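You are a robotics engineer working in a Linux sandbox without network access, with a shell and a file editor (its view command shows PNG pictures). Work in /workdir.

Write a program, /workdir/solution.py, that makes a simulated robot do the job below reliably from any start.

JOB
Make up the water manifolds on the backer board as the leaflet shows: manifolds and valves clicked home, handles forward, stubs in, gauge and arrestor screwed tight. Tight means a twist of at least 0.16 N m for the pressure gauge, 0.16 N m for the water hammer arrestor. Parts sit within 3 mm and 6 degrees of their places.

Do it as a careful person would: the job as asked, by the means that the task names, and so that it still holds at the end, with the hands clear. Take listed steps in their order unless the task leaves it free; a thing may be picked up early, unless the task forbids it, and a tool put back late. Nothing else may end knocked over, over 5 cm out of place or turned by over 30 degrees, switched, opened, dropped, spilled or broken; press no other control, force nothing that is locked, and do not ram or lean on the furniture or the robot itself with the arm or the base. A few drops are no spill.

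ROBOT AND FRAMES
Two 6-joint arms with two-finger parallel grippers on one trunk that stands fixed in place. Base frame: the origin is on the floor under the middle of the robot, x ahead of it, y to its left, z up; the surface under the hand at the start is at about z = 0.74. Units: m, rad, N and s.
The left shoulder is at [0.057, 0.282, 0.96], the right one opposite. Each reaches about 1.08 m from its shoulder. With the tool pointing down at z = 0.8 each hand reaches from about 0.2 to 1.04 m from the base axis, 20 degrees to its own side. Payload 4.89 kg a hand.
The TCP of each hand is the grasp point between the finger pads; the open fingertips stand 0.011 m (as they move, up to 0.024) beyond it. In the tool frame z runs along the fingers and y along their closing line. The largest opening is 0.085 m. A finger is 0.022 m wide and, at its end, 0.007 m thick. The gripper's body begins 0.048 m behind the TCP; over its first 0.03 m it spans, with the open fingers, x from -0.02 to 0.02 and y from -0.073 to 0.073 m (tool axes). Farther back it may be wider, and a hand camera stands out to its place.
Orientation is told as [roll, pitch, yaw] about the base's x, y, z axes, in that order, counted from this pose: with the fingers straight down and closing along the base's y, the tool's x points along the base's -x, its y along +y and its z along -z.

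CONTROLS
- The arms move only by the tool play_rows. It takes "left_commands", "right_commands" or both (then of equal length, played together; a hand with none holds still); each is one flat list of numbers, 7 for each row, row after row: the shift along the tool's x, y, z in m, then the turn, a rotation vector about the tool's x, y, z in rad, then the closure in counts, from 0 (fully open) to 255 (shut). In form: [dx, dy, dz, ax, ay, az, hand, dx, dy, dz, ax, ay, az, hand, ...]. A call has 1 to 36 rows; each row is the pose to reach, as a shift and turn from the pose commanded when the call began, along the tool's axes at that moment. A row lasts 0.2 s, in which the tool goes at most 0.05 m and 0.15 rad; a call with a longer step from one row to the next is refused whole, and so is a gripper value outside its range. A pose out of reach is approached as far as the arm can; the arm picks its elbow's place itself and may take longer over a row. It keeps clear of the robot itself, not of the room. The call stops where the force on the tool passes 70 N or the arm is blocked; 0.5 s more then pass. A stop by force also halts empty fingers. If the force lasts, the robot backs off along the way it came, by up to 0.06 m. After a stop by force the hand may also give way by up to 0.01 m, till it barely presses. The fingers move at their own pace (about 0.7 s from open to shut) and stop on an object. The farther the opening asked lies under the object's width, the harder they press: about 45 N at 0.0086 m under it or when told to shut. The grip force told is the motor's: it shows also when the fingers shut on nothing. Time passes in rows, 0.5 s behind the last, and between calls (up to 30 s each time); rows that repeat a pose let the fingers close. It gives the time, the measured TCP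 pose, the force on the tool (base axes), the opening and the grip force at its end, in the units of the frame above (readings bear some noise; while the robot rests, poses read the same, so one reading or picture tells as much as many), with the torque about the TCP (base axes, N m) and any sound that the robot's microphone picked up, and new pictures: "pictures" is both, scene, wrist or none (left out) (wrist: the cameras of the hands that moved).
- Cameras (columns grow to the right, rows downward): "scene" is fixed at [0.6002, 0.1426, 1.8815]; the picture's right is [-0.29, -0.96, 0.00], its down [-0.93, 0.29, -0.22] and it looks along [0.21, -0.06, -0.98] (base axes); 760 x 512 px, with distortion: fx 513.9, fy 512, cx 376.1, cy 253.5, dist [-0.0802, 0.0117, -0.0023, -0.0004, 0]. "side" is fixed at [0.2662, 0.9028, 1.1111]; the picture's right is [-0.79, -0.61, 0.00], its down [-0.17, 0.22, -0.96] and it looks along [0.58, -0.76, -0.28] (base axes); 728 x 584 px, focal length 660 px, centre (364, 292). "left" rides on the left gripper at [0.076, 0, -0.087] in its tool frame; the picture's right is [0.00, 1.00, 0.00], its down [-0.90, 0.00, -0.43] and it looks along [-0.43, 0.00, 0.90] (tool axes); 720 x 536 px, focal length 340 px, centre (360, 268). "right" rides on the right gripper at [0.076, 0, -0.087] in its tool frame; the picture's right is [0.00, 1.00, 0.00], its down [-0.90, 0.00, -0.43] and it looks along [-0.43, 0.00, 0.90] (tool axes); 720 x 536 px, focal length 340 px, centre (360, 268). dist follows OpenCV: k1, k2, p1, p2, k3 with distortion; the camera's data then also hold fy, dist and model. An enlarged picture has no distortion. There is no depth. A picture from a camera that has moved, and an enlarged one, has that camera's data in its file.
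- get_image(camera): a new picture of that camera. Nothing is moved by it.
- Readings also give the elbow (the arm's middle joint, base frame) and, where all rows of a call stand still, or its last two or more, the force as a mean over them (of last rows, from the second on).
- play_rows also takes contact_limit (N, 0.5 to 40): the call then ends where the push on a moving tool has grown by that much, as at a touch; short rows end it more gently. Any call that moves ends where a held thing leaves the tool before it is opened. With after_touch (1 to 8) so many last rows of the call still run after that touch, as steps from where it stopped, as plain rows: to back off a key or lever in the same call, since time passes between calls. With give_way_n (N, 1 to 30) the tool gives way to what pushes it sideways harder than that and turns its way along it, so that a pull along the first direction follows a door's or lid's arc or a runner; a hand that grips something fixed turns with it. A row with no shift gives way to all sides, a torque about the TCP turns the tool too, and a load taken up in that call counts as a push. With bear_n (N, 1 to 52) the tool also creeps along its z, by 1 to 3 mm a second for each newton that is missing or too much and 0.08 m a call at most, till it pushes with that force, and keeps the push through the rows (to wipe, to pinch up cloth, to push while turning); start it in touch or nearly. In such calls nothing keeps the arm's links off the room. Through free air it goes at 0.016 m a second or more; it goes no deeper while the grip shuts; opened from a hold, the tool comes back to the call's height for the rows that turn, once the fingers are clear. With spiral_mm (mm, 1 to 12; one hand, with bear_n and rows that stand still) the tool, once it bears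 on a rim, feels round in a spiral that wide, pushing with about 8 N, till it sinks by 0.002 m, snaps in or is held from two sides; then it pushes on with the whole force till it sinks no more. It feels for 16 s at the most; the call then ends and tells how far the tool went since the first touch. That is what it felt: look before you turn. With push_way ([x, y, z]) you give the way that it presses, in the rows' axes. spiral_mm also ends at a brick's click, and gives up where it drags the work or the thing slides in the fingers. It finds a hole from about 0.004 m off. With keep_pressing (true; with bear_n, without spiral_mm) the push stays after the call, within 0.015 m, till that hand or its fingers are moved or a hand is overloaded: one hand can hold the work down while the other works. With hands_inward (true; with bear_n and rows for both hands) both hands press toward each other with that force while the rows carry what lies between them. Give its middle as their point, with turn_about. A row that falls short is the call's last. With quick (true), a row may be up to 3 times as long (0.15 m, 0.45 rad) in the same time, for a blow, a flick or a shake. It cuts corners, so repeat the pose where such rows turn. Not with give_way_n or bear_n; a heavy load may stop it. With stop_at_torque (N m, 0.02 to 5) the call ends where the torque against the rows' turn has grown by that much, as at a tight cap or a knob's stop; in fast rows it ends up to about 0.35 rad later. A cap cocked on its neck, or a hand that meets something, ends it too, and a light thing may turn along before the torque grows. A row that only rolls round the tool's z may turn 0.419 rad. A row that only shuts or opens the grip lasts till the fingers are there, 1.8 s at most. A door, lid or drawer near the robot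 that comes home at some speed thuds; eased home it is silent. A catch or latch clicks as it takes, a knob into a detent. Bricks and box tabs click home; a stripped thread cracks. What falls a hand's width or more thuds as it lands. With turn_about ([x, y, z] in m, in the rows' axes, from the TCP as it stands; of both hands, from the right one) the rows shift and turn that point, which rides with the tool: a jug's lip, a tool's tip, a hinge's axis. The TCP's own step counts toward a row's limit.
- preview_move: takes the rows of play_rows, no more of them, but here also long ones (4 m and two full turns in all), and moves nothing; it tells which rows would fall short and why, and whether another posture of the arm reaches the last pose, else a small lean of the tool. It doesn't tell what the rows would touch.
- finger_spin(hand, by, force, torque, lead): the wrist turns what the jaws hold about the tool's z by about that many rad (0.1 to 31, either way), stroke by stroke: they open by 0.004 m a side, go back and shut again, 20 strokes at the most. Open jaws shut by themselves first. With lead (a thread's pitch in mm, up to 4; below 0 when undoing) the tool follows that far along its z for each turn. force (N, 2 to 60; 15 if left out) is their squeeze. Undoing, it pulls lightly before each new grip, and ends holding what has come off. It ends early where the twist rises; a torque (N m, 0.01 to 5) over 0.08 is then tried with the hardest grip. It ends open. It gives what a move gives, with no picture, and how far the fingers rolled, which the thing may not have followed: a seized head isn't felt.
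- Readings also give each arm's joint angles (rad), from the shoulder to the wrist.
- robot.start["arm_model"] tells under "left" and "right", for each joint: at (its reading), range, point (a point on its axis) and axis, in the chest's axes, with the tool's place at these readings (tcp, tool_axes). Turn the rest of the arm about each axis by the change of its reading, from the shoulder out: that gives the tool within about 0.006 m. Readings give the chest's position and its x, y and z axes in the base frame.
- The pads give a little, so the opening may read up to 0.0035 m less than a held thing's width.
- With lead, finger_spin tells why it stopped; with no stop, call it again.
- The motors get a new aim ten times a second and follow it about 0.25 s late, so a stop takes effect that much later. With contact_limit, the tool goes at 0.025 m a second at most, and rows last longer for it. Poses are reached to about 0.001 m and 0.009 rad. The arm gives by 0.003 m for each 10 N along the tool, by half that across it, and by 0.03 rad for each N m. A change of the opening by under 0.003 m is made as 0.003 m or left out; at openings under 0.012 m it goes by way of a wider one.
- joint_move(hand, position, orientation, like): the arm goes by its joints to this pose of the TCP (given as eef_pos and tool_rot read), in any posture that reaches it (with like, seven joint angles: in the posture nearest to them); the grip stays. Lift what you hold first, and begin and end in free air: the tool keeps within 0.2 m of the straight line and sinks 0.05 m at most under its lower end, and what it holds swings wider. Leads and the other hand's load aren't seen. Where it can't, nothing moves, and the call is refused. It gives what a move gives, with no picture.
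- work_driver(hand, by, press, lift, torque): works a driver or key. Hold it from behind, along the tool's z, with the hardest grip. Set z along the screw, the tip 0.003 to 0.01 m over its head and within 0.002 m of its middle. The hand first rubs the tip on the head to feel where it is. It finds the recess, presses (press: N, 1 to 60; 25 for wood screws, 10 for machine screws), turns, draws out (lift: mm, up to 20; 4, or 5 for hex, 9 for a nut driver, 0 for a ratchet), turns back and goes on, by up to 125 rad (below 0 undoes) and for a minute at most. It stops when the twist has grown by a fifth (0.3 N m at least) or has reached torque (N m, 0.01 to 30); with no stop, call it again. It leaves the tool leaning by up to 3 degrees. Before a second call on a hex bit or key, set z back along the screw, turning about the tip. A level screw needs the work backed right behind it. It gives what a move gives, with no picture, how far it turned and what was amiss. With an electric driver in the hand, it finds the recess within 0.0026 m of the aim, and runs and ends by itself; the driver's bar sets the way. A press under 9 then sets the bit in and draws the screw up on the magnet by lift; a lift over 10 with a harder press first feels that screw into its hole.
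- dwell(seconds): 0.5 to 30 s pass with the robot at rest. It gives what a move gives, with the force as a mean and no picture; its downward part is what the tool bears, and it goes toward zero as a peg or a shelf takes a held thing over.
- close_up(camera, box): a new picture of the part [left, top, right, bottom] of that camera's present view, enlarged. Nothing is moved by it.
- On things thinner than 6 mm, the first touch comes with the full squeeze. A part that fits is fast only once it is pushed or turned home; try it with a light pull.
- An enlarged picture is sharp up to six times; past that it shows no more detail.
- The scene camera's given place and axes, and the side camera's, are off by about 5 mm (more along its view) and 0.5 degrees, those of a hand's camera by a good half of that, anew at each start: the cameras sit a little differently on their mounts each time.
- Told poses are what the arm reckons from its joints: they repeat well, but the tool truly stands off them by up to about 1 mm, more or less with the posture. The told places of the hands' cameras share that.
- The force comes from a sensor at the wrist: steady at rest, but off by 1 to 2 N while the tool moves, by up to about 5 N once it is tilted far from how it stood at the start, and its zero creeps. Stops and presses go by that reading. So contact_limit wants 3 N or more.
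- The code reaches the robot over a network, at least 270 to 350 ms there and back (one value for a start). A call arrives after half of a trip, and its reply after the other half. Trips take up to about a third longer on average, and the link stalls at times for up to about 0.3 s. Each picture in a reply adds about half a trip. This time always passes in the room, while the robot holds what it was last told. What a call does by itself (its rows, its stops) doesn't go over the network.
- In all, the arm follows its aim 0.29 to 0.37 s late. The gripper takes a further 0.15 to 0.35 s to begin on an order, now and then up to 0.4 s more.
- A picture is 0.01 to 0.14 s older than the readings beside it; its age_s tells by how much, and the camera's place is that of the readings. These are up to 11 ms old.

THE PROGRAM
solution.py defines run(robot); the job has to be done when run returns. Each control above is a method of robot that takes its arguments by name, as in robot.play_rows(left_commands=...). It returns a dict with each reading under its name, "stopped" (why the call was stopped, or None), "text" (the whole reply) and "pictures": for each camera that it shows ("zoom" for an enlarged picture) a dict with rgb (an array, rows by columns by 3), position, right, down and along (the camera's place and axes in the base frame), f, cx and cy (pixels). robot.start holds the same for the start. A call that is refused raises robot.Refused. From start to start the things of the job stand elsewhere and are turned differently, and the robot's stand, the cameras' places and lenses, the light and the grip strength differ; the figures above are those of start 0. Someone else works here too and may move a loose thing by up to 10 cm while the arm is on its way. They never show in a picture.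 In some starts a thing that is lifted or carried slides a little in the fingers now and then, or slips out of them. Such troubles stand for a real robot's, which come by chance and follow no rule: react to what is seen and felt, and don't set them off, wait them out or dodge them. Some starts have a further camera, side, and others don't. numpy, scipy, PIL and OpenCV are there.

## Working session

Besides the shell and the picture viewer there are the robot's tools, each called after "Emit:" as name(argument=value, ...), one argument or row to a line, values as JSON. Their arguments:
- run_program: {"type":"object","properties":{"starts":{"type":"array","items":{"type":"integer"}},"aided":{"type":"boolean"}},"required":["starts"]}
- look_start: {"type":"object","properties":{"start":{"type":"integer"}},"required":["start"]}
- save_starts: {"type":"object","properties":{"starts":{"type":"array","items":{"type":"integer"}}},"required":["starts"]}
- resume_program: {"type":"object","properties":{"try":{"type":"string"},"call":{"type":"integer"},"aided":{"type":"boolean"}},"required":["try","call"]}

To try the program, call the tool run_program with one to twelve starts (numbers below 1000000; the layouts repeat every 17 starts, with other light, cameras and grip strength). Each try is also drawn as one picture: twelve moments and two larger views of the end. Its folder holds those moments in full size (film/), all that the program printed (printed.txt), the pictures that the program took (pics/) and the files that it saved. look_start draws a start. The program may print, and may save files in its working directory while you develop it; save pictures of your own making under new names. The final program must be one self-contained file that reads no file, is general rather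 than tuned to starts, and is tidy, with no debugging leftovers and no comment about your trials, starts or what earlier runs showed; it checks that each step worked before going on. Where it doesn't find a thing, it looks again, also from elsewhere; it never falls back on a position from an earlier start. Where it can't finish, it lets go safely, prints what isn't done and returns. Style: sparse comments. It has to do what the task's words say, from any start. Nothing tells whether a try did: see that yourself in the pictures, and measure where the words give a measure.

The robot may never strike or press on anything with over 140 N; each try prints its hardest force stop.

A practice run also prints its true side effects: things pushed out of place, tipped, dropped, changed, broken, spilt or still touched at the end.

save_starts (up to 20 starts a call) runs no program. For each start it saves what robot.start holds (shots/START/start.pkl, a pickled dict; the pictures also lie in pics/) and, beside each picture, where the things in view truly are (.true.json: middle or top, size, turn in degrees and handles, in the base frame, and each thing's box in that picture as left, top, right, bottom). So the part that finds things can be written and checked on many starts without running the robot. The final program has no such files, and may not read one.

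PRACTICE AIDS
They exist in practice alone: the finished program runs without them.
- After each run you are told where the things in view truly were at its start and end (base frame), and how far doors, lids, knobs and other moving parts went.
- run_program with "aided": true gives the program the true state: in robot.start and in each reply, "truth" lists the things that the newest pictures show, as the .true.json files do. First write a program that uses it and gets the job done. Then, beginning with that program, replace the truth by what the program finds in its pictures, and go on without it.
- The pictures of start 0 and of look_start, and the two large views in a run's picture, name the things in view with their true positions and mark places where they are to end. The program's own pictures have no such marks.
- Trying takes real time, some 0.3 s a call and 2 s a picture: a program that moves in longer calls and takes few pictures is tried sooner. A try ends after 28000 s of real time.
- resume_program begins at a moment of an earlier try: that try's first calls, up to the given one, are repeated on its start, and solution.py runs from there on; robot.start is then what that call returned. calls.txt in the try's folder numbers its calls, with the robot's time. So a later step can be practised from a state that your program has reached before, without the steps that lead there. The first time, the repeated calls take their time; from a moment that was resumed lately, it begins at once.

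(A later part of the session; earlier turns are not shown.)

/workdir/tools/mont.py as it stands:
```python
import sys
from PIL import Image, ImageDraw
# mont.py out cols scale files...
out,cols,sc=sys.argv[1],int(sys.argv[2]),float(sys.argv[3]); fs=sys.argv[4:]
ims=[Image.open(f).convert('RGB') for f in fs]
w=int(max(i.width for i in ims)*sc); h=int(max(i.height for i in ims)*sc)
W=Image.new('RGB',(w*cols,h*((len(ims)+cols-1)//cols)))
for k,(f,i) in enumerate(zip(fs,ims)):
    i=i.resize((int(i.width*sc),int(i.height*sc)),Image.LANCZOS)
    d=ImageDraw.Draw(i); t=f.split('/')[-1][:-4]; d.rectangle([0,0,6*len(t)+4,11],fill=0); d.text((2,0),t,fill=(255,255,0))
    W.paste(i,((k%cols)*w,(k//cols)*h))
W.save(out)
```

```bash
cd /workdir && cat src/h_plan.py src/i_hands.py
```

```text
# ---------------------------------------------------------------- choosing how to move a part

HOVER, LIFT, STRAIGHT = 65 * MM, 45 * MM, 30 * MM
PLAY, TIGHT_PLAY = 7 * MM, 3.5 * MM
MOST_LEAN = 62 * DEG
SEAT_LEAN = {'manifold': 32 * DEG, 'valve': 32 * DEG, 'stub': 47 * DEG, 'screw': 1 * DEG}
LEG, FAIR = 1.5, 4.8
Move = collections.namedtuple('Move', 'cost arm tool width target final')


@functools.cache
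def grips(kind):
    """Tool poses in the part's frame that keep the hand clear of the rest of it, with widths, costs and firmness."""
    shape, found = kind.shape, []
    for hold in kind.holds:
        most = 180 if kind.sort == 'screw' else 90
        roll, tilt, depth = (a.ravel() for a in np.meshgrid(
            np.arange(hold.rolls) * 2 * np.pi / hold.rolls, np.arange(-most, most + 1, 15) * DEG,
            np.array([10, 7.5, 5.5, 3, 1]) * MM))
        width = hold.width * MM
        tools = (shift(np.array(hold.at) * MM) @ hold.frame @ turn(EZ, roll) @ turn(EY, tilt) @ DOWN
                 @ shift(np.outer(depth - fingertip(width), EZ)))
        cover = depth * abs(np.sin(tilt)) + 8.5 * MM * abs(np.cos(tilt))
        good = (cover > 2.9 * MM) & ((depth > 2 * MM) | (width < 0.02))
        for opening in (width + 4 * MM, width + 2 * PLAY):
            for points, least in zip(gripper_points(round(opening / MM)), (1 * MM, 4 * MM)):
                for k in np.flatnonzero(good):
                    at = apply(tools[k], points)
                    at = at[(abs(at - shape.middle) < np.ptp(shape.corners, axis=0) / 2 + least).all(1)]
                    good[k] = (shape.distance(at) > least).all()
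        cost = hold.cost + (10 * MM - depth) * 60 + 1.5 * (cover < 5.4 * MM) + (depth < 5 * MM) * (width > 0.02)
        if kind.sort == 'valve':
            cost += 0.5 * ramp(-tools[:, 1, 0], 0.5, -0.3)
        found.append((tools[good], np.full(good.sum(), width), cost[good], np.full(good.sum(), hold.firm)))
    return [np.concatenate(column) for column in zip(*found)]


def lean_cost(tools):
    slope = lean(tools @ DOWN)
    return np.where(slope < MOST_LEAN, slope + slope ** 2, np.inf)


def entry_room(tools, opening, terrain):
    """Clearance of the open hand on its way in."""
    return np.min([hand_room(tools @ shift(-back * HOVER * EZ), opening, terrain) for back in (0, 0.25, 0.5, 1)], axis=0)


def roomy(tool, width, terrain):
    """How wide the jaws may open round something of this width."""
    fits = entry_room(tool[None], width + 2 * PLAY, terrain)[0] > 0.5 * MM
    return width + 2 * (PLAY if fits else TIGHT_PLAY)


def strain(arm, tools, widths, terrain):
    """What it costs to take or leave a part at these tool poses; infinite where it cannot be done."""
    cost, widths = lean_cost(tools), np.broadcast_to(widths, len(tools))
    for back, up in ((0, 0), (HOVER, 0), (0, STRAIGHT)):
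        k = np.flatnonzero(cost < np.inf)
        if len(k):
            poses = shift(up * EZ) @ tools[k] @ shift(-back * EZ)
            room, reachable = arm_room(arm, poses, terrain)
            far = np.where(arm.joints(arm.leaned(poses, 8 * DEG))[1], 0.7, np.inf) if back else np.inf
            cost[k] += np.where(room > 0, 0.5 * ramp(room, 0.02, 0), np.inf) + np.where(reachable, 0, far)
    for width in np.unique(widths):
        for measure, play, lack in ((hand_room, 0, np.inf), (entry_room, TIGHT_PLAY, np.inf), (entry_room, PLAY, 1.5)):
            k = np.flatnonzero((cost < np.inf) & (widths == width))
            if len(k):
                room = measure(tools[k], width + 2 * play, terrain)
                cost[k] += np.where(room > 0.5 * MM, 0.2 * ramp(room, 5 * MM, 0), lack)
    q = arm.joints(tools)[0]
    slack = np.minimum(q - JOINT_LOW, JOINT_HIGH - q)
    return cost + 0.6 * ramp(slack, 0.45, 0).sum(-1) + 0.05 * abs(q[..., 5])


class Planner:
    """Finds a way to a seat: in one move, or by putting the part on the bench and gripping it anew."""

    def __init__(self, bench, part, seat, without=None):
        self.bench, self.part, self.kind = bench, part, part.kind
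        self.terrain = bench.terrain(part, without)
        self.seats = seat @ turn(EZ, np.arange(24 if part.kind.round else 1) * 15 * DEG)
        if part.kind.sort == 'stub':
            self.seats = np.concatenate([self.seats, self.seats @ DOWN])
        self.known = {}
        tools, _, _, firm = grips(self.kind)
        steep = firm & (lean(seat @ tools @ DOWN) < SEAT_LEAN[self.kind.sort])
        self.finishers = [arm for arm in bench.arms if (self.takes(arm, seat)[steep] < np.inf).any()]

    def takes(self, arm, T):
        key = arm.name, T.tobytes()
            tools, widths, costs, _ = grips(self.kind)
            tools = T @ tools
            costs = costs + strain(arm, tools, widths, self.terrain)
            for move in self.bench.failures:
                alike = (tools[:, :3, :3] * move.tool[:3, :3]).sum((1, 2)) > 2.7
                costs += 2 * (alike & (norm(tools[:, :3, 3] - move.tool[:3, 3], axis=1) < 0.03) & (move.arm is arm))
            self.known[key] = costs

    def takers(self, T):
        return [arm for arm in self.bench.arms if self.takes(arm, T).min() < np.inf]

    def move(self, source, targets, final=False):
        tools, widths, _, firm = grips(self.kind)
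        moves = []
        for arm in self.bench.arms:
            take = np.where(firm | (not final), self.takes(arm, source), np.inf)
            target, k = (a.ravel() for a in np.meshgrid(np.arange(len(targets)), np.flatnonzero(take < np.inf)))
            ends = targets[target] @ tools[k]
            order = np.argsort(take[k] + lean_cost(ends))
            order = order[lean(ends[order] @ DOWN) < (SEAT_LEAN[self.kind.sort] if final else MOST_LEAN)]
            order = order[arm.joints(ends[order])[1]] if len(order) else order
            for n in range(0, min(len(order), 1200), 300):
                chunk = order[n:n + 300]
                cost = take[k[chunk]] + strain(arm, ends[chunk], widths[k[chunk]], self.terrain)
                if cost.min() < np.inf:
                    best = chunk[cost.argmin()]
                    moves.append(Move(cost.min(), arm, source @ tools[k[best]], widths[k[best]],
                                      targets[target[best]], final))
                    break
        return min(moves, key=lambda move: move.cost, default=None)

    def stands(self, rest, near, arms, away=0.0):
        """Batches of poses on the ten free spots that are handiest for these arms and for those that can finish."""
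        bench, terrain, shape = self.bench, self.terrain, self.part.shape
        spots = grid(np.arange(bench.front + 0.07, 1.0, 0.02), np.arange(bench.right + 0.08, bench.left - 0.08, 0.02),
                     bench.top).reshape(-1, 3)
        space = terrain.height(ndimage.distance_transform_edt(terrain.fine < bench.top + 5 * MM) * terrain.CELL, spots)
        for spot in bench.bad_spots:
            space = np.minimum(space, norm((spots - spot)[:, :2], axis=1) - 0.04)
        stretch = sum(np.min([abs(norm((spots - arm.base)[:, :2], axis=1) - 0.66) for arm in group], axis=0).clip(0.1)
                      for group in (arms, self.finishers or arms))
        edge = np.min([spots[:, 0] - bench.front, spots[:, 1] - bench.right, bench.left - spots[:, 1]], axis=0)
        cost = (1.2 * ramp(space, 0.1, 0.03) + ramp(edge, 0.17, 0.05) + 8 * stretch
                + norm(spots - near, axis=1) + norm(spots - self.seats[0, :3, 3], axis=1))
        cost[(space < 0.035) | (norm(spots - near, axis=1) < away)] = np.inf
        outline, count = np.vstack([shape.corners, shape.skin[:200]]), 0
        while cost.min() < np.inf and count < 10:
            spot = spots[cost.argmin()]
            cost[norm(spots - spot, axis=1) < 0.07] = np.inf
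            poses = shift(spot) @ turn(EZ, np.arange(24) * 15 * DEG) @ rest
            points = apply(poses, outline)
            free = (terrain.height(terrain.ample, points) < bench.top + 0.02) & (points[..., 0] > bench.front + 0.02)
            if free.all(1).any():
                count += 1
                yield poses[free.all(1)]

    def plan(self, source, legs):
        """The first move of a good way with so many legs, with the cost of the whole way."""
        arms = self.takers(source)
        if not (arms and self.finishers):
            return None
        if legs == 1:
            return self.move(source, self.seats, True)
        rests, best = self.kind.rests[:1], None
        if legs > 2:
            rests = self.kind.rests + [self.kind.rested(LYING)] * (self.kind is self.bench.kinds['gauge'])
        for rest in rests:
            tries = 0
            for poses in self.stands(rest, source[:3, 3], arms):
                for _ in range(3):
                    move = self.move(source, poses) if len(poses) else None
                    if move is None:
                        break
                    onward = self.plan(move.target, legs - 1)
                    if onward and (best is None or move.cost + onward.cost + LEG < best.cost):
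                        best = move._replace(cost=move.cost + onward.cost + LEG)
                    if best and best.cost < FAIR * (legs - 1) + LEG:
                        return best
                    tries += 3 if best else 1
                    poses = poses[[gap(T, move.target)[1] > 40 * DEG for T in poses]]
                if tries > 24 // legs ** 2 + 3:
                    break
        return best

    def aside(self):
        """A move that takes the part well away from where it is."""
        arms = self.takers(self.part.T)
        for rest in self.kind.rests[::-1] * bool(arms):
            for poses in self.stands(rest, self.part.middle, arms, 0.15):
                move = self.move(self.part.T, poses)
                if move:
                    return move
        return None

    def put_down(self, arm):
        """A free spot for the part as it now sits in the hand."""
        T = arm.tool @ arm.in_hand
        for rest in (*(rest @ twin for rest in self.kind.rests for twin in self.kind.twins), self.kind.rested(T)):
            for poses in self.stands(rest, T[:3, 3], [arm]):
                if self.kind.round:
                    poses = (poses[:, None] @ turn(EZ, np.arange(12) * 30 * DEG)).reshape(-1, 4, 4)
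                cost = strain(arm, poses @ inv(arm.in_hand), arm.width, self.terrain)
                if cost.min() < np.inf:
                    return poses[cost.argmin()]
        raise Setback(f'there is no place to put the {self.part.name} down')


# ---------------------------------------------------------------- handling parts

class Hands(Lookout):
    def sight(self, arm, part):
        """Corrects a loose part's pose from a close look, searching round about if need be."""
        kind, others = part.kind, self.bodies(part)
        view = self.hand_view(arm, apply(part.T, part.shape.corners))
        T, sure = kind.relocate(part.T, [view], RESTING, others, part.handled is None)
        if sure < SURE + 0.1:
            tilted = kind.relocate(T if sure > FOUND else part.T, [view], ANYHOW, others, True)
            T, sure = tilted if tilted[1] > sure + 0.06 else (T, sure)
        log('sight', part.name, sure, (apply(T, part.shape.middle) - part.middle) * 1e3, gap(kind.nearest(T, part.T), part.T)[1] / DEG, view=view, body=(part.shape, T))
        if sure < SURE:
            view = self.hand_view(arm, [part.middle], 0.15)
            for found in self.find_parts(kind, 1, view, self.area_round(part.middle, 0.15), True, self.things(part)):
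                T, sure = found if found[1] > sure + 0.05 else (T, sure)
            log(' wide', sure, (apply(T, part.shape.middle) - part.middle) * 1e3, view=view, body=(part.shape, T))
        if sure < FOUND:
            raise Lost(part)
        part.seen_at(T)

    def examine(self, kind):
        """Takes a close look at all loose parts of a kind."""
        for part in self.loose():
            if part.kind is kind and part.T is not None:
                arm = self.arms[int(part.middle[1] < 0)]
                self.go_and_look(arm, part.middle, 0.2, 0, 20 * DEG)
                self.sight(arm, part)

    def look_in_hand(self, arm, also=()):
        """Finds how the part sits in the fingers; gives the view."""
        part, kind = arm.held, arm.held.kind
        view = self.hand_view(arm, [*apply(arm.tool @ arm.in_hand, part.shape.corners), *also])
        expected = arm.tool @ arm.in_hand
        T, sure = kind.relocate(expected, [view], ANYHOW)
        if sure < SURE:
            slides = shift(grid(*[np.arange(-20, 21, 4) * MM] * 2, 0).reshape(-1, 3)[:, [0, 2, 1]])
            swings = about(15 * MM * EZ, turn(EY, np.arange(-75, 76, 7.5) * DEG))
            poses = (arm.tool @ slides[:, None] @ swings @ arm.in_hand).reshape(-1, 4, 4)
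            scores = StuffMap(view, expected[:3, 3]).score(part.shape, poses)
            for k in np.argsort(-scores)[:40:10]:
                other = kind.refine(poses[k], [view], ANYHOW)
                T, sure = other if other[1] > sure + 0.03 else (T, sure)
        log('in hand', part.name, sure, arm.tool[:3, :3].T @ (apply(T, part.shape.middle) - apply(expected, part.shape.middle)) * 1e3, arm.tool[:3, :3].T @ rotvec(kind.nearest(T, expected) @ inv(expected)) / DEG, view=view, body=(part.shape, T))
        if sure < FOUND:
            raise Setback(f'the {part.name} cannot be made out in the hand')
        arm.in_hand = inv(arm.tool) @ (T if kind.sort == 'screw' else kind.nearest(T, expected))
        view.blockers.append((part.shape, T))
        return view

    def reach_in(self, arm, part, tool):
        """Brings the open jaws from the hover pose round the part."""
        arm.glide(tool @ shift(-0.7 * HOVER * EZ))
        if arm.glide(tool, contact_limit=6):
            if gap(arm.tool, tool)[0] > 5 * MM:
                self.withdraw(arm)
                raise Lost(part, 'has something in the way')
            arm.play([arm.tool @ shift(-1.5 * MM * EZ)] * 2)

    def take(self, part, move):
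        """Picks the part up; gives False if the look at it calls for another plan."""
        arm, before, terrain = move.arm, part.T, self.terrain(part)
        self.travel(arm, move.tool @ shift(-HOVER * EZ), roomy(move.tool, move.width, terrain))
        self.sight(arm, part)
        tool = (part.kind.nearest(part.T, before) if part.kind.round else part.T) @ inv(before) @ move.tool
        far, turned = gap(tool, move.tool)
        if far > 15 * MM or turned > 10 * DEG or hand_room(tool[None], arm.opening, terrain)[0] < -1 * MM:
            return False
        self.reach_in(arm, part, tool)
        opening = arm.opening
        arm.grip(SHUT)
        log('grip', arm.width * 1e3, arm.force)
        if not -4 * MM < arm.width - move.width < 2.5 * MM:
            arm.grip(max(opening, arm.width + 2 * TIGHT_PLAY))
            self.withdraw(arm)
            raise Lost(part, 'was not between the fingers')
        arm.held, arm.in_hand = part, inv(arm.tool) @ part.T
        arm.glide(shift(LIFT * EZ) @ arm.tool, 0.5)
        return True

    def aimed(self, arm, target, height):
        """The tool pose that holds the part so high over the target."""
        return shift(height * EZ) @ arm.held.kind.nearest(target, arm.tool @ arm.in_hand) @ inv(arm.in_hand)

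    def aim(self, arm, target, height):
        """Brings the part over the target, provided that the hand has room all the way down."""
        tools = np.array([self.aimed(arm, target, h) for h in np.linspace(0, min(height, STRAIGHT), 3)])
        terrain = self.terrain()
        room, reachable = arm_room(arm, tools, terrain)
        if min(room.min() + 0.015, hand_room(tools, arm.width, terrain).min() + 2 * MM) < 0 or not reachable.all():
            raise Setback(f'the {arm.held.name} sits badly in the hand')
        arm.glide(self.aimed(arm, target, height), 0.4)

    def withdraw(self, arm):
        arm.glide(arm.tool @ shift(-HOVER * EZ), 0.5)

    def release(self, arm, width):
        part, arm.held = arm.held, None
        part.left_at(arm.tool @ arm.in_hand)
        arm.grip(roomy(arm.tool, width, self.terrain(part)))
        self.withdraw(arm)

    def stand(self, arm, target, seen=True):
        """Sets the held part down on the bench."""
        part = arm.held
        self.travel(arm, shift(30 * MM * EZ) @ target @ inv(arm.in_hand))
        if seen:
            self.look_in_hand(arm)
            self.aim(arm, target, 12 * MM)
        idle, height = arm.force, (arm.tool @ arm.in_hand)[2, 3] - target[2, 3]
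        arm.creep(-(height + 6 * MM) * EZ)
        height = (arm.tool @ arm.in_hand)[2, 3] - target[2, 3]
        log('stand', height * 1e3, arm.force - idle)
        if seen and height > 6 * MM:
            self.bad_spots.append(target[:3, 3])
            arm.glide(shift(30 * MM * EZ) @ arm.tool, 0.5)
            raise Setback(f'something lies where the {part.name} was to stand')
        self.release(arm, arm.width)
        part.seen_at(target)
        self.sight(arm, part)
```

```bash
cd /workdir && cat src/j_job.py
```

```text
# ---------------------------------------------------------------- the job

HOSTING = np.r_[0.3 * DEG, 0.3 * DEG, 2 * DEG, 4 * MM, 4 * MM, 1 * MM]
ENGAGED = {'manifold': 14 * MM, 'screw': 12 * MM, 'valve': 21 * MM, 'stub': 21 * MM}
TIGHT, PITCH = 0.26, 1.8


class Fitter(Hands):
    def next_move(self, seat):
        """The next move towards filling the seat, and the part to be moved; that may be one in the way."""
        goal = self.board.T @ seat.place
        parts = [part for part in self.loose() if part.kind is seat.kind and part.T is not None]
        planners = [Planner(self, part, goal) for part in parts]
        moves = []
        for legs, good in ((1, FAIR + LEG), (2, 2 * FAIR + LEG), (3, np.inf)):
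            for planner in planners:
                moves += [(move, planner.part) for move in [planner.plan(planner.part.T, legs)] if move]
            if any(move.cost < good for move, _ in moves):
                return min(moves, key=lambda pair: pair[0].cost)
        for part in parts:
            others = [other for other in self.loose() if other is not part and other.T is not None]
            others.sort(key=lambda other: norm(other.middle - [part.middle, goal[:3, 3]], axis=1).min())
            for other in others[:3]:
                planner = Planner(self, part, goal, other)
                if any(planner.plan(part.T, legs) for legs in (1, 2, 3)):
                    move = Planner(self, other, goal).aside()
                    if move:
                        return move, other
        raise Stuck(f'no {seat.kind.name} is found that the hands can take')

    def locate_seat(self, seat, view):
        """The seat's pose, from how the thing that it is on appears in this view."""
        host = seat.host.part if seat.host else self.board
        T, sure = host.kind.relocate(host.T, [view], HOSTING, self.bodies(host))
        log('host', host.name, sure, (T @ inv(host.T) @ self.board.T @ seat.place - self.board.T @ seat.place)[:3, 3] * 1e3, rotvec(T @ inv(host.T)) / DEG, view=view, body=(host.shape, T))
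        if sure < FOUND:
            raise Lost(self.board)
        found = (T @ inv(host.T) @ self.board.T @ seat.place)[:3, 3]
        if seat.kind.sort != 'stub':
            self.move_board(T @ inv(host.T) @ self.board.T)
        goal = self.board.T @ seat.place
        return pose(goal[:3, :3], [*found[:2], goal[2, 3]])

    def proud(self, arm, goal):
        """How high the held part still is over its seat."""
        return arm.tool[2, 3] - self.aimed(arm, goal, 0)[2, 3]

    def enter(self, arm, seat):
        """Lines the held part up by sight and lets it in as far as it goes with a light push."""
        sort, depth = seat.kind.sort, ENGAGED[seat.kind.sort]
        rim = depth - (2.5 if sort == 'screw' else 6) * MM
        for _ in range(3):
            for height in (16 * MM, 7 * MM):
                view = self.look_in_hand(arm, [(self.board.T @ seat.place)[:3, 3] - 0.05 * EZ])
                goal = self.locate_seat(seat, view)
                self.aim(arm, goal, depth + height)
            idle = arm.force
            log('over', (arm.tool - self.aimed(arm, goal, 0))[:3, 3] * 1e3)
            arm.creep(-(self.proud(arm, goal) + 4 * MM) * EZ)
            arm.bear(8 if sort == 'screw' else 14)
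            log('entered', (arm.tool - self.aimed(arm, goal, 0))[:3, 3] * 1e3, arm.force - idle)
            if rim < self.proud(arm, goal) < depth + 5 * MM:
                arm.unload(idle)
                arm.bear(10, 3, spiral_mm=4)
                log('spiral', (arm.tool - self.aimed(arm, goal, 0))[:3, 3] * 1e3, arm.force - idle)
            if self.proud(arm, goal) < rim:
                return goal, idle
            arm.unload(idle)
            arm.glide(self.aimed(arm, goal, LIFT), 0.4)
        raise Setback(f'the {seat.kind.name} does not go in')

    def comes_off(self, arm):
        """Tries the held part with a light pull, and lifts it clear if it follows."""
        if arm.creep(12 * MM * EZ, 6):
            arm.glide(shift(-1.5 * MM * EZ) @ arm.tool)
            return False
        arm.glide(shift(LIFT * EZ) @ arm.tool, 0.3)
        return True

    def screw_down(self, arm, goal):
        """Turns the held part until it is tight. One that binds too early is taken off again."""
        wanted, rolled = self.proud(arm, goal) / (PITCH * MM) * 2 * np.pi, 0
        for _ in range(2):
            stopped = arm.call(self.robot.finger_spin, hand=arm.name, by=16, force=25, torque=TIGHT, lead=PITCH)
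            rolled += arm.reply['fingers rolled']
            if stopped:
                break
        log('screwed', wanted, rolled, stopped, arm.heard)
        if stopped and rolled < wanted - 2.5 * np.pi:
            arm.call(self.robot.finger_spin, hand=arm.name, by=-rolled - 4, force=40, lead=-PITCH)
            arm.grip(SHUT)
            if self.comes_off(arm):
                raise Setback(f'the {arm.held.name} bound on its thread')
        return 'twist' in str(stopped)

    def click_in(self, arm, goal, idle):
        """Pushes the held part home as hard as the grip allows. A valve that meets no catch is upside down."""
        if arm.held.kind.sort == 'valve' and 'snap' not in arm.heard and self.proud(arm, goal) < 3.3 * MM:
            arm.bear(24)
            arm.unload(idle)
            if 'snap' not in arm.heard and self.comes_off(arm):
                arm.in_hand = arm.in_hand @ DOWN
                raise Setback(f'the {arm.held.name} was upside down')
        for force in (24, 31):
            if 'snap' not in arm.heard:
                arm.bear(force)
                log('bear', force, (arm.tool - self.aimed(arm, goal, 0))[:3, 3] * 1e3, arm.force - idle)
        arm.unload(idle)
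        return 'snap' in arm.heard

    def press_home(self, arm, part):
        """Presses a part that has not clicked yet from above, with the fingertips."""
        top, opening = [0, 0, 32], 13 * MM
        if part.kind.sort == 'manifold':
            top, opening = [LENGTH[part.kind.stuff] / 2 - 5, 0, OUTLET_TOP], SHUT
        heading, tilt = (a.ravel() for a in np.meshgrid(np.arange(24) * 15 * DEG, np.arange(-30, 31, 10) * DEG))
        tips = np.outer(np.sign(tilt), -8.5 * MM * EX) + fingertip(opening) * EZ
        tools = shift(apply(part.T, np.array(top) * MM)) @ turn(EZ, heading) @ turn(EY, tilt) @ DOWN @ shift(-tips)
        cost = strain(arm, shift(10 * MM * EZ) @ tools, opening, self.terrain(part)) + abs(tilt)
        self.travel(arm, shift(25 * MM * EZ) @ tools[cost.argmin()], opening)
        arm.play([arm.tool] * 2)
        idle = arm.force
        arm.creep(-30 * MM * EZ)
        for _ in range(9):
            if 'snap' not in arm.heard and arm.force[2] - idle[2] < 52:
                arm.play(shift(np.outer([1, 2, 3, 3], -0.9 * MM * EZ)) @ arm.tool)
                log('press', (arm.tool - tools[cost.argmin()])[:3, 3] * 1e3, arm.force - idle)
        arm.unload(idle)
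        self.withdraw(arm)
        return 'snap' in arm.heard

    def inspect(self, arm, seat):
        """How the part sits: its pose, and its distance and turn from its place."""
        part, views = seat.part, []
        for again in (False, True):
            if again:
                self.go_and_look(arm, part.middle, 0.2, 45 * DEG, 45 * DEG)
            views.append(self.hand_view(arm, apply(part.T, part.shape.corners), 0.025))
            T, sure = part.kind.relocate(part.T, views, ANYHOW, self.bodies(part))
            T = part.kind.nearest(T, part.T)
            off, turned = norm(apply(T, part.shape.middle) - part.middle), gap(T, part.T)[1]
            log('SEATED', part.name, sure, (apply(T, part.shape.middle) - part.middle) * 1e3, rotvec(T @ inv(part.T)) / DEG, view=views[-1], body=(part.shape, T))
            if sure > LIKELY and off < 3.5 * MM and turned < 4 * DEG:
                break
        return T, (off if sure > FOUND else np.inf), turned

    def set_handle(self, arm, part, T):
        """Turns a seated valve, seen at T, until its handle faces forward."""
        tools, widths, costs, firm = grips(part.kind)
        terrain = self.terrain(part)
        costs = costs[firm] + sum(strain(arm, U @ tools[firm], widths[firm], terrain) for U in (T, part.T))
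        if costs.min() < np.inf:
            hold = T @ tools[firm][costs.argmin()]
            self.travel(arm, hold @ shift(-HOVER * EZ), roomy(hold, 26 * MM, terrain))
            self.reach_in(arm, part, hold)
            opening = arm.opening
            arm.grip(SHUT)
            arm.glide(about(T[:3, 3], turn(EZ, rotvec(part.T @ inv(T))[2])) @ arm.tool, 0.1)
            arm.grip(opening)
            self.withdraw(arm)

    def mount(self, arm, seat, target):
        part, sort, width = arm.held, seat.kind.sort, arm.width
        self.travel(arm, shift(LIFT * EZ) @ target @ inv(arm.in_hand))
        arm.heard = ''
        goal, idle = self.enter(arm, seat)
        if sort in ('manifold', 'valve'):
            fast = self.click_in(arm, goal, idle)
        else:
            arm.unload(idle)
            fast = sort == 'stub' or self.screw_down(arm, goal)
        self.release(arm, width)
        seat.part, part.place = part, inv(self.board.T) @ goal
        self.move_board(self.board.T)
        T, off, turned = self.inspect(arm, seat)
        if not fast and off < 10 * MM and sort != 'screw':
            fast = self.press_home(arm, part)
            T, off, turned = self.inspect(arm, seat)
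        for _ in range(2):
            if fast and sort == 'valve' and off < np.inf and abs(rotvec(T @ inv(part.T))[2]) > 3 * DEG:
                self.set_handle(arm, part, T)
                T, off, turned = self.inspect(arm, seat)
        seat.done = fast and off < 5 * MM and turned < 6 * DEG
        if not seat.done and (sort == 'stub' or not fast):
            seat.part = part.place = None
            raise Lost(part, 'does not sit right')

    def advance(self, seat):
        """One move towards filling the seat."""
        try:
            move, part = self.next_move(seat)
        except Stuck:
            self.examine(seat.kind)
            move, part = self.next_move(seat)
        log('move', part.name, move.arm.name, move.cost, lean(move.tool @ DOWN) / DEG, part.middle * 1e3, 'final' if move.final else move.target[:3, 3] * 1e3)
        try:
            if not self.take(part, move):
                return
            if move.final:
                self.mount(move.arm, seat, move.target)
            else:
                self.stand(move.arm, move.target)
        except Setback:
            self.failures.append(move)
            raise

    def empty_hands(self):
        """Puts down whatever the hands hold; gives the things that were lost on the way."""
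        lost = []
        for arm in self.arms:
            if arm.held:
                try:
                    self.stand(arm, Planner(self, arm.held, arm.tool @ arm.in_hand).put_down(arm), seen=False)
                except Lost as loss:
                    lost.append(loss.thing)
        return lost

    def work(self):
        lost, unsure = [], True
        for seat in self.seats:
            patience = 30
            while patience > 0 and not seat.part and (seat.host is None or seat.host.part):
                patience -= 1
                try:
                    if unsure:
                        lost += self.empty_hands()
                        self.survey(lost)
                        lost, unsure = [], False
                    self.advance(seat)
                except Setback as setback:
                    log('SETBACK', setback)
                    lost, unsure = lost + [setback.thing] if isinstance(setback, Lost) else lost, True
                    patience -= 10 if isinstance(setback, Stuck) else 1

    def finish(self):
        for _ in range(3):
            try:
                self.empty_hands()
                for arm in self.arms:
                    self.park(arm)
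                break
            except Setback as setback:
                print(f'While clearing the hands: {setback}.')


def run(robot):
    fitter = Fitter(robot)
    fitter.work()
    fitter.finish()
    undone = [seat.kind.name for seat in fitter.seats if not seat.done]
    print('Not done: ' + ', '.join(undone) if undone else 'Done.')
```

```bash
cd /workdir && sed -n 1,400p runs/019_start17/printed.txt | cut -c1-200 | sed -n 25,100p
```

```text
140 over [ 0.18  0.21 21.02] 
148 entered [0.68 0.41 0.62] [-2.06 -0.36 12.3 ] 
151 bear 24 [0.88 0.41 0.22] [-2.97  0.13 22.34] 
154 bear 31 [ 0.88  0.51 -0.18] [-5.3  -0.82 30.08] 
162 SEATED cold manifold 0.8346 [-0.06 -2.2   1.51] [ 0.11 -0.51  0.32] [10]
174 press [0.42 0.26 0.27] [-0.77 -0.21  5.83] 
176 press [0.72 0.46 0.27] [-1.07 -0.21  9.43] 
178 press [0.92 0.46 0.27] [-3.07 -1.41 14.83] 
180 press [0.82 0.36 0.27] [-0.57  0.99 19.93] 
181 press [0.82 0.56 0.17] [-1.97 -1.81 23.93] 
183 press [0.92 0.46 0.17] [-5.57 -0.51 29.13] 
   > play_rows ['heard: snap']
185 press [ 0.52  0.26 -1.03] [-7.37 -3.51 32.13] 
191 SEATED cold manifold 0.9047 [-0.07 -1.51 -0.3 ] [ 0.12 -0.18  0.26] [11]
191 move hot manifold left 6.036 60.73 [ 666.44 -192.73  754.26] final 
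203 sight hot manifold 0.9219 [ 3.25 -2.85 -0.86] 1.387 [12]
212 grip 15.7 [0.25 1.31 1.83] 
225 in hand hot manifold 0.8899 [-0.71  0.73 -0.7 ] [-0.09 -0.88 -0.17] [13]
225 host backer board 0.8629 [ 2.2  -0.55  0.01] [-0.04 -0.06  0.6 ] [14]
227 in hand hot manifold 0.8895 [-0.06 -0.01  0.07] [0.   0.18 0.  ] [15]
227 host backer board 0.8893 [-0.07  0.17 -0.32] [ 0.05 -0.04 -0.07] [16]
229 over [-0.42 -0.06 20.78] 
237 entered [-0.52 -0.26  0.88] [-2.1   1.82 12.27] 
   > play_rows ['heard: snap']
240 bear 24 [-1.22 -0.36 -0.42] [-4.78  3.33 22.3 ] 
251 SEATED hot manifold 0.8962 [ 0.15 -0.32  0.07] [-0.05 -0.78  0.09] [17]
251 move water hammer arrestor left 7.546 0.1297 [916.02 282.57 754.17] [624.85 285.   754.15] 
257 sight water hammer arrestor 0.8706 [-1.22  2.73 -0.44] 1.201 [18]
266 grip 28 [ 0.36 -0.17  0.23] 
272 in hand water hammer arrestor 0.9132 [-0.86 -0.33  0.52] [ 0.   -1.05 -0.17] [19]
278 stand -1.328 [0.1 0.8 1.1] 
283 sight water hammer arrestor 0.8447 [-0.11  3.22 -0.46] 0.7653 [20]
283 move water hammer arrestor left 5.959 45.72 [666.89 288.22 753.69] [667. 285. 740.] 
287 sight water hammer arrestor 0.8408 [-1.29  0.21 -0.52] 0.6598 [21]
295 grip 28 [-0.05 -1.51 -0.39] 
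303 in hand water hammer arrestor 0.9028 [-1.    1.44 -0.45] [-0.31 -0.2   0.31] [22]
309 stand -1.212 [0.8 0.2 1.7] 
314 sight water hammer arrestor 0.9295 [ 0.48 -0.04 -0.73] 0.4738 [23]
314 move water hammer arrestor left 1.097 0.4738 [667.48 284.96 781.42] final 
319 sight water hammer arrestor 0.9159 [-1.16 -1.02 -0.18] 0.1302 [24]
327 grip 27.6 [-0.88  0.48  0.65] 
333 in hand water hammer arrestor 0.8833 [ 0.39  1.35 -0.29] [ 0.11 -0.33 -0.  ] [25]
333 host hot manifold 0.9168 [-0.31 -0.39 -0.68] [-0.06 -0.02  0.26] [26]
335 in hand water hammer arrestor 0.9169 [ 0.06  0.01 -0.09] [-0.   -0.01 -0.  ] [27]
335 host hot manifold 0.8879 [-0.16 -0.06 -0.43] [-0.02 -0.02  0.  ] [28]
338 over [ 0.36  0.45 18.77] 
344 entered [0.16 0.35 4.17] [-1.97  1.09  6.93] 
   > finger_spin ['fingers rolled: 16.005', 'strokes: 7']
   > finger_spin ['fingers rolled: 2.688', 'strokes: 4', 'stopped: the twist at the wrist rose to the torque asked for']
439 screwed 14.9 18.69 the twist at the wrist rose to the torque asked for  
444 SEATED water hammer arrestor 0.9297 [ 1.34  0.71 -2.57] [-0.   0.1  0. ] [29]
444 move pressure gauge left 0.01117 0.2194 [897.24 545.92 761.04] final 
450 sight pressure gauge 0.958 [-2.96  3.69 -0.02] 0.1033 [30]
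459 grip 42.3 [-0.35  0.42  1.3 ] 
465 in hand pressure gauge 0.7453 [ 0.13  0.35 -0.68] [-0.05  0.06  0.  ] [31]
465 host cold manifold 0.9142 [ 1.66  0.98 -0.28] [-0.03 -0.01 -0.17] [32]
468 in hand pressure gauge 0.7564 [ 0.05  0.   -0.  ] [-0.01  0.03  0.  ] [33]
468 host cold manifold 0.9291 [-0.17  0.02 -0.04] [-0.01  0.01  0.01] [34]
471 over [ 0.17 -0.14 19.21] 
476 entered [ 0.17  0.36 11.01] [-2.04  2.69  6.51] 
   > play_rows ['the left tool went since the first touch: [-0.0074, -0.0008, -0.0001]']
496 spiral [-7.83 -0.74  5.21] [-0.04  0.96  7.11] 
   > finger_spin ['fingers rolled: 16.005', 'strokes: 7']
   > finger_spin ['fingers rolled: 2.618', 'strokes: 4', 'stopped: the twist at the wrist rose to the torque asked for']
598 screwed 18.2 18.62 the twist at the wrist rose to the torque asked for  
603 SEATED pressure gauge 0.9482 [-8.12 -0.58 -0.1 ] [-0.01  0.06 -0.  ] [35]
608 SEATED pressure gauge 0.9338 [-8.33 -0.61  0.34] [ 0.03  0.19 -0.  ] [36]
608 move cold valve left 5.861 30.89 [772.5  542.07 754.63] [733.5  521.25 772.05] 
617 sight cold valve 0.8756 [-4.09  2.17 -0.08] 0.6169 [37]
625 grip 25.9 [-1.01 -0.36 -0.31] 
632 in hand cold valve 0.9076 [-0.2  -0.12 -0.58] [-0.9  -0.42 -0.43] [38]
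638 stand -0.4194 [1.4 0.9 0.8] 
643 sight cold valve 0.885 [ 0.33 -0.05  0.46] 0.7173 [39]
643 move cold valve left 0.2072 0.233 [727.33 524.95 772.51] final 
649 sight cold valve 0.8844 [-0.56  0.09 -0.03] 0.2901 [40]
657 grip 24.8 [-0.15 -0.1   0.22] 
```

```bash
cd /workdir && grep -v "^   > .*\['hardest" runs/019_start20/printed.txt | cut -c1-220 | awk '$1>=1000 || /^   >/ || /Done/' | tail -110 | head -60
```

```text
   > play_rows ['heard: snap']
   > play_rows ['heard: snap']
   > finger_spin ['fingers rolled: 16.005', 'strokes: 7']
   > finger_spin ['fingers rolled: 2.478', 'strokes: 4', 'stopped: the twist at the wrist rose to the torque asked for']
   > finger_spin ['fingers rolled: 15.184', 'strokes: 6']
   > finger_spin ['fingers rolled: 3.526', 'strokes: 4', 'stopped: the twist at the wrist rose to the torque asked for']
   > play_rows ['heard: snap']
   > play_rows ['heard: snap']
   > play_rows ['heard: snap']
   > play_rows ['heard: snap']
1000 sight hot valve 0.8768 [ 0.24 -0.76  0.59] 0.6218 [77]
1000 move hot valve left 0.07507 0.2535 [792.24 445.24 772.64] final 
1004 sight hot valve 0.9207 [-1.31 -0.36 -0.05] 0.2169 [78]
1013 grip 24.8 [ 0.1   0.02 -1.22] 
1019 in hand hot valve 0.9196 [-0.5  -0.13  0.67] [ 0.23 -0.4  -0.25] [79]
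1019 host hot manifold 0.8635 [-1.93 -0.58  0.2 ] [ 0.05  0.   -0.02] [80]
1021 in hand hot valve 0.9109 [ 0.05 -0.07 -0.04] [0.2  0.11 0.28] [81]
1021 host hot manifold 0.8634 [ 0.26 -0.42  0.26] [0.07 0.01 0.03] [82]
1023 over [-0.15 -0.19 27.61] 
1030 entered [ 0.55 -0.09  5.11] [-2.38  1.14 11.53] 
   > play_rows ['heard: snap']
1033 bear 24 [ 0.05 -0.19  0.11] [-5.45  2.01 22.1 ] 
1043 SEATED hot valve 0.8847 [-0.13 -0.02  0.41] [0.12 0.29 0.12] [83]
1043 move hot valve left 7.185 32.57 [937.69 212.99 757.46] [797.3  280.7  772.05] 
1048 sight hot valve 0.8596 [ 0.05 -4.27 -0.27] 0.3111 [84]
1057 grip 26.4 [ 0.51 -0.83 -1.62] 
1064 in hand hot valve 0.8895 [-1.15  1.5   1.2 ] [ 7.61 -0.07  4.96] [85]
1070 stand 0.2228 [-0.4  0.7  1.8] 
1076 sight hot valve 0.8936 [-0.17  0.28  0.95] 0.524 [86]
1076 move hot valve left 0.1117 0.2009 [791.83 286.28 773.  ] final 
1081 sight hot valve 0.9386 [-1.1   0.22 -0.38] 0.3235 [87]
1089 grip 24.8 [-0.13 -0.88 -1.75] 
1096 in hand hot valve 0.9293 [-0.65 -0.29  0.39] [ 0.21 -0.08  0.1 ] [88]
1096 host hot manifold 0.8454 [-0.13  0.57 -0.16] [-0.   -0.02  0.73] [89]
1098 in hand hot valve 0.9329 [ 0.01  0.02 -0.09] [-0.01 -0.13  0.05] [90]
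1098 host hot manifold 0.7989 [ 0.22  0.05 -0.03] [-0.03 -0.02 -0.03] [91]
1101 over [-0.12 -1.22 28.35] 
1108 entered [ 0.38 -0.72  6.05] [-1.73  1.99 11.72] 
1110 bear 24 [ 0.38 -0.92  4.85] [-4.14  3.19 24.08] 
   > play_rows ['heard: snap']
1114 bear 31 [ 0.38 -0.92  0.05] [-6.78  4.35 29.95] 
1123 SEATED hot valve 0.8997 [ 0.29 -0.27  0.47] [ 0.04 -0.32 -0.08] [92]
1123 move cold stub right 0.6584 14.87 [ 831.14 -404.12  796.97] final 
1134 sight cold stub 0.9801 [-0.6   0.93 -0.11] 0.5677 [93]
1142 grip 15.2 [ 0.43 -0.74 -0.41] 
1150 in hand cold stub 0.9929 [-0.38  0.55  0.49] [ 0.09  0.33 -0.02] [94]
1150 host cold valve 0.7923 [-0.33  0.06  0.01] [ 0.    0.01 -0.03] [95]
1153 in hand cold stub 0.9979 [-0.01 -0.   -0.05] [ 0.   -0.09 -0.  ] [96]
1153 host cold valve 0.8033 [-0.12  0.03  0.1 ] [-0.01  0.01 -0.02] [97]
1155 over [-0.44  0.37 27.76] 
1164 entered [-0.54  0.37 -0.54] [-0.23 -0.91 13.08] 
1174 SEATED cold stub 0.9959 [ 1.07  0.71 -1.13] [ 0.38 -0.89 -0.  ] [98]
1174 move cold stub left 3.643 44.52 [ 818.29 -294.87  797.03] final 
1185 sight cold stub 0.9598 [ 1.17 -2.41 -0.04] 0.3203 [99]
   > play_rows ['the left forearm leant on something, up to 31 N', 'heard: pop', 'hardest press of base, trunk or arm so far: 31 N']
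   > play_rows ['the left forearm leant on something, up to 30 N', 'hardest press of base, trunk or arm so far: 31 N']
   > play_rows ['the left forearm leant on something, up to 29 N', 'hardest press of base, trunk or arm so far: 31 N']
1193 grip 15.6 [-0.81 -0.68 -3.36] 
   > play_rows ['the left forearm leant on something, up to 29 N', 'hardest press of base, trunk or arm so far: 31 N']
1200 in hand cold stub 0.9553 [ 0.35  1.28 -1.27] [ 0.04  1.11 -0.04] [100]
```

```bash
cd /workdir && cut -c1-220 runs/019_start26/printed.txt | awk '/^1[0-9][0-9][0-9] /{f=1} f' | head -90
```

```text
1007 grip 24.7 [-4.27  1.4  -1.48] 
1017 in hand hot valve 0.9357 [-2.24 -0.59  1.2 ] [-0.14 -4.43  0.29] [81]
1017 host hot manifold 0.8738 [-1.14 -0.9   0.02] [-0.   -0.04 -0.83] [82]
1020 in hand hot valve 0.9281 [ 0.12 -0.02 -0.13] [-0.14 -0.05 -0.43] [83]
1020 host hot manifold 0.8529 [-0.28 -0.07 -0.03] [-0.   -0.02 -0.09] [84]
1022 over [ 0.57  0.33 27.24] 
1028 entered [0.67 1.23 6.44] [-1.71  0.99 10.38] 
1031 bear 24 [0.87 1.23 5.24] [-3.65  2.56 22.44] 
1034 bear 31 [1.17 1.43 4.24] [-4.97  3.85 30.05] 
1045 SEATED hot valve 0.9417 [0.47 0.59 4.85] [-0.54  0.27 -0.44] [85]
1048 SEATED hot valve 0.9409 [0.49 0.65 5.  ] [-0.58  0.25 -0.77] [86]
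1061 press [0.36 0.21 3.97] [-0.97 -0.13  6.86] 
1063 press [ 0.36 -0.09  3.97] [-1.37 -0.03 10.56] 
1064 press [ 0.56 -0.09  3.97] [-3.27 -0.83 16.26] 
1066 press [ 0.56 -0.19  4.07] [-1.97 -1.33 21.56] 
1068 press [ 0.46 -0.19  4.07] [-1.67  0.27 24.76] 
1070 press [ 0.46 -0.29  4.07] [-2.47  0.57 30.26] 
   > play_rows ['heard: snap']
1072 press [ 0.46 -0.09 -0.13] [-4.27 -0.13 26.66] 
1078 SEATED hot valve 0.9759 [ 0.44  0.66 -0.13] [ 0.03  0.25 -0.63] [87]
1078 move hot valve left 6.153 30.84 [606.24 303.59 754.58] [625.   358.5  772.05] 
1084 sight hot valve 0.9278 [ 0.65 -2.18  0.44] 0.5665 [88]
1092 grip 26.9 [ 1.1  -0.63  0.62] 
1100 in hand hot valve 0.9894 [ 0.76  0.15 -0.29] [ 0.36  0.17 -0.22] [89]
1105 stand 0.3647 [0.3 0.  1. ] 
1110 sight hot valve 0.9479 [-0.74  0.66  0.44] 0.353 [90]
1110 move hot valve left 0.2107 0.302 [624.26 351.66 772.49] final 
1115 sight hot valve 0.8919 [ 0.67 -0.01  0.09] 0.473 [91]
1123 grip 24.7 [ 0.02 -0.08  0.45] 
   > play_rows ['stopped in row 4 (left hand): the held thing left the tool; the commanded pose is now the measured one']
1129 SETBACK the hot valve slipped out 
1133 spot hot valve 1 ([628.68 272.96 771.45] 0.6203) 
1133 spot hot valve 1 ([630.29 277.71 766.83] 0.8086) 
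1133 survey ['hot valve'] [] [92]
1152 sight hot valve 0.934 [ 1.18 -1.84  0.54] 1.016 [93]
1152 SETBACK no hot valve is found that the hands can take 
1159 survey [] [] [94]
1171 sight hot valve 0.935 [-0.35 -0.04  0.51] 0.3312 [95]
1171 SETBACK no hot valve is found that the hands can take 
1178 survey [] [] [96]
1190 sight hot valve 0.9354 [-0.27  0.22  0.24] 0.279 [97]
1190 SETBACK no hot valve is found that the hands can take 
1197 survey [] [] [98]
1197 move cold stub right 0.01336 0.3392 [ 638.72 -195.84  797.01] final 
1209 sight cold stub 0.9933 [-0.02  0.49 -0.08] 0.2963 [99]
1217 grip 15.6 [ 0.97 -0.09 -0.17] 
1223 in hand cold stub 0.982 [-0.   -0.46 -0.3 ] [ 0.02 -0.06 -0.  ] [100]
1223 host cold valve 0.8227 [ 0.25  0.22 -0.05] [ 0.02  0.03 -0.09] [101]
1226 in hand cold stub 1 [-0.02 -0.01  0.06] [-0.07  0.06  0.  ] [102]
1226 host cold valve 0.8624 [ 0.1   0.1  -0.05] [ 0.02  0.04 -0.08] [103]
1228 over [ 0.1  -0.35 28.57] 
1237 entered [ 0.3  -0.15 -0.13] [-1.07 -1.12 13.19] 
1245 SEATED cold stub 0.995 [-0.02 -0.17 -0.  ] [ 0.1  -0.39 -0.  ] [104]
1245 move cold stub right 0.01739 0.6127 [ 681.05 -261.44  797.  ] final 
1250 sight cold stub 0.9688 [-0.7   1.12 -0.06] 0.2144 [105]
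1258 grip 15.1 [ 0.96  0.03 -0.02] 
1266 in hand cold stub 0.9818 [-0.27 -0.41 -0.35] [-0.28 -0.32 -0.  ] [106]
1266 host cold valve 0.8286 [-0.06 -0.29 -0.22] [0.03 0.36 0.46] [107]
1268 in hand cold stub 0.994 [ 0.1   0.03 -0.13] [-0.07 -0.04 -0.  ] [108]
1268 host cold valve 0.8067 [-0.12 -0.33 -0.05] [ 0.    0.03 -0.04] [109]
1271 over [-0.08 -0.15 28.01] 
1280 entered [ 0.22 -0.05  0.11] [-1.01 -0.32 12.7 ] 
1288 SEATED cold stub 0.9901 [ 0.5   0.42 -0.6 ] [ 0.31 -0.24 -0.  ] [110]
1288 move cold stub right 0.01561 0.6491 [ 692.11 -207.22  797.03] final 
1292 sight cold stub 0.9937 [-0.64  0.98 -0.02] 0.412 [111]
1301 grip 15.6 [ 0.98  0.24 -0.15] 
1309 in hand cold stub 0.994 [-0.65 -0.12 -0.03] [ 0.27 -0.47  0.  ] [112]
1309 host cold valve 0.7848 [-0.83  0.05 -0.06] [ 0.01  0.03 -0.21] [113]
1311 in hand cold stub 0.9879 [-0.05  0.02  0.08] [-0.08  0.05 -0.  ] [114]
1311 host cold valve 0.8042 [-0.88  0.32 -0.04] [ 0.    0.03 -0.22] [115]
1313 over [-0.39 -0.07 27.85] 
1322 entered [ 0.41  0.33 -0.45] [-1.27 -1.62 12.78] 
1330 SEATED cold stub 0.9947 [-0.15 -0.13 -0.32] [ 0.18 -0.44 -0.  ] [116]
1330 move cold stub right 0.107 0.6525 [ 616.84 -304.88  797.02] final 
1335 sight cold stub 0.9849 [-0.6   1.51 -0.05] 0.477 [117]
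1344 grip 15.1 [ 1.25 -0.22  0.07] 
1352 in hand cold stub 0.9879 [-0.6   0.24  0.45] [ 0.21 -0.08 -0.  ] [118]
1352 host cold valve 0.7883 [-1.42  0.07 -0.06] [0.03 0.01 0.36] [119]
1354 in hand cold stub 0.9818 [-0.01  0.02  0.09] [-0.1   0.12  0.  ] [120]
1354 host cold valve 0.8294 [-1.2   0.44 -0.03] [0.01 0.01 0.4 ] [121]
1357 over [-0.32 -0.33 27.23] 
1366 entered [-0.02 -0.23 -0.67] [-1.03 -0.29 12.44] 
1374 SEATED cold stub 0.9937 [ 0.22 -0.01 -1.28] [ 0.47 -0.39 -0.  ] [122]
1374 move hot stub right 0.01497 0.5934 [ 628.23 -250.36  797.04] final 
1380 sight hot stub 1 [-0.75  1.11 -0.07] 0.4699 [123]
1388 grip 15.1 [ 0.55 -0.54  0.27] 
1394 in hand hot stub 0.9818 [-0.7   0.43  0.38] [0.42 0.28 0.  ] [124]
1394 host hot valve 0.9552 [ 0.16  0.99 -0.06] [ 0.01  0.06 -0.3 ] [125]
1396 in hand hot stub 0.9877 [-0.17 -0.    0.29] [-0.05  0.12  0.  ] [126]
1396 host hot valve 0.9235 [ 0.14  1.12 -0.06] [-0.01  0.05 -0.41] [127]
```

```bash
cd /workdir && ls runs/019_start20 runs/019_start20/film | head -150 | tr '\n' ' '; echo; grep -n "" runs/019_start20/calls.txt | awk -F'[ :]' '1' | grep -E " 11(7|8|9)[0-9]\.[0-9]" | cut -c1-260 | head -20; head -5 runs/019_start20/calls.txt | cut -c1-300
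```

```text
runs/019_start20: calls.txt film film.png pics printed.txt solution.py v001.jpg v002.jpg v003.jpg v004.jpg v005.jpg v006.jpg v007.jpg v008.jpg v009.jpg v010.jpg v011.jpg v012.jpg v013.jpg v014.jpg v015.jpg v016.jpg v017.jpg v018.jpg v019.jpg v020.jpg v021.jpg v022.jpg v023.jpg v024.jpg v025.jpg v026.jpg v027.jpg v028.jpg v029.jpg v030.jpg v031.jpg v032.jpg v033.jpg v034.jpg v035.jpg v036.jpg v037.jpg v038.jpg v039.jpg v040.jpg v041.jpg v042.jpg v043.jpg v044.jpg v045.jpg v046.jpg v047.jpg v048.jpg v049.jpg v050.jpg v051.jpg v052.jpg v053.jpg v054.jpg v055.jpg v056.jpg v057.jpg v058.jpg v059.jpg v060.jpg v061.jpg v062.jpg v063.jpg v064.jpg v065.jpg v066.jpg v067.jpg v068.jpg v069.jpg v070.jpg v071.jpg v072.jpg v073.jpg v074.jpg v075.jpg v076.jpg v077.jpg v078.jpg v079.jpg v080.jpg v081.jpg v082.jpg v083.jpg v084.jpg v085.jpg v086.jpg v087.jpg v088.jpg v089.jpg v090.jpg v091.jpg v092.jpg v093.jpg v094.jpg v095.jpg v096.jpg v097.jpg v098.jpg v099.jpg v100.jpg v101.jpg v102.jpg v103.jpg v104.jpg v105.jpg v106.jpg v107.jpg v108.jpg v109.jpg v110.jpg v111.jpg v112.jpg v113.jpg v114.jpg v115.jpg v116.jpg v117.jpg v118.jpg v119.jpg v120.jpg v121.jpg v122.jpg v123.jpg v124.jpg v125.jpg v126.jpg v127.jpg v128.jpg  runs/019_start20/film: 00_0s.png 01_54s.png 02_104s.png 03_129s.png 04_180s.png 05_258s.png 06_418s.png 07_657s.png 08_907s.png 09_1064s.png 10_1249s.png 11_1404s.png 
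447:447 1170.1 s play_rows
448:448 1171.3 s play_rows
449:449 1173.5 s play_rows
450:450 1173.9 s close_up
451:451 1179.6 s play_rows
452:452 1184.6 s play_rows
453:453 1185.0 s close_up
454:454 1186.8 s play_rows
455:455 1189.9 s play_rows
456:456 1191.7 s play_rows
457:457 1192.9 s play_rows
458:458 1194.9 s play_rows
1 3.3 s play_rows
2 6.5 s play_rows
3 7.0 s close_up
4 7.5 s close_up
5 8.2 s close_up
```

```bash
cd /workdir && python tools/mont.py tmp/m.png 3 0.7 runs/019_start20/v099.jpg runs/019_start20/v100.jpg runs/019_start20/v101.jpg runs/019_start26/v093.jpg runs/019_start26/v095.jpg runs/019_start26/v097.jpg
```

```text
(no output)
```

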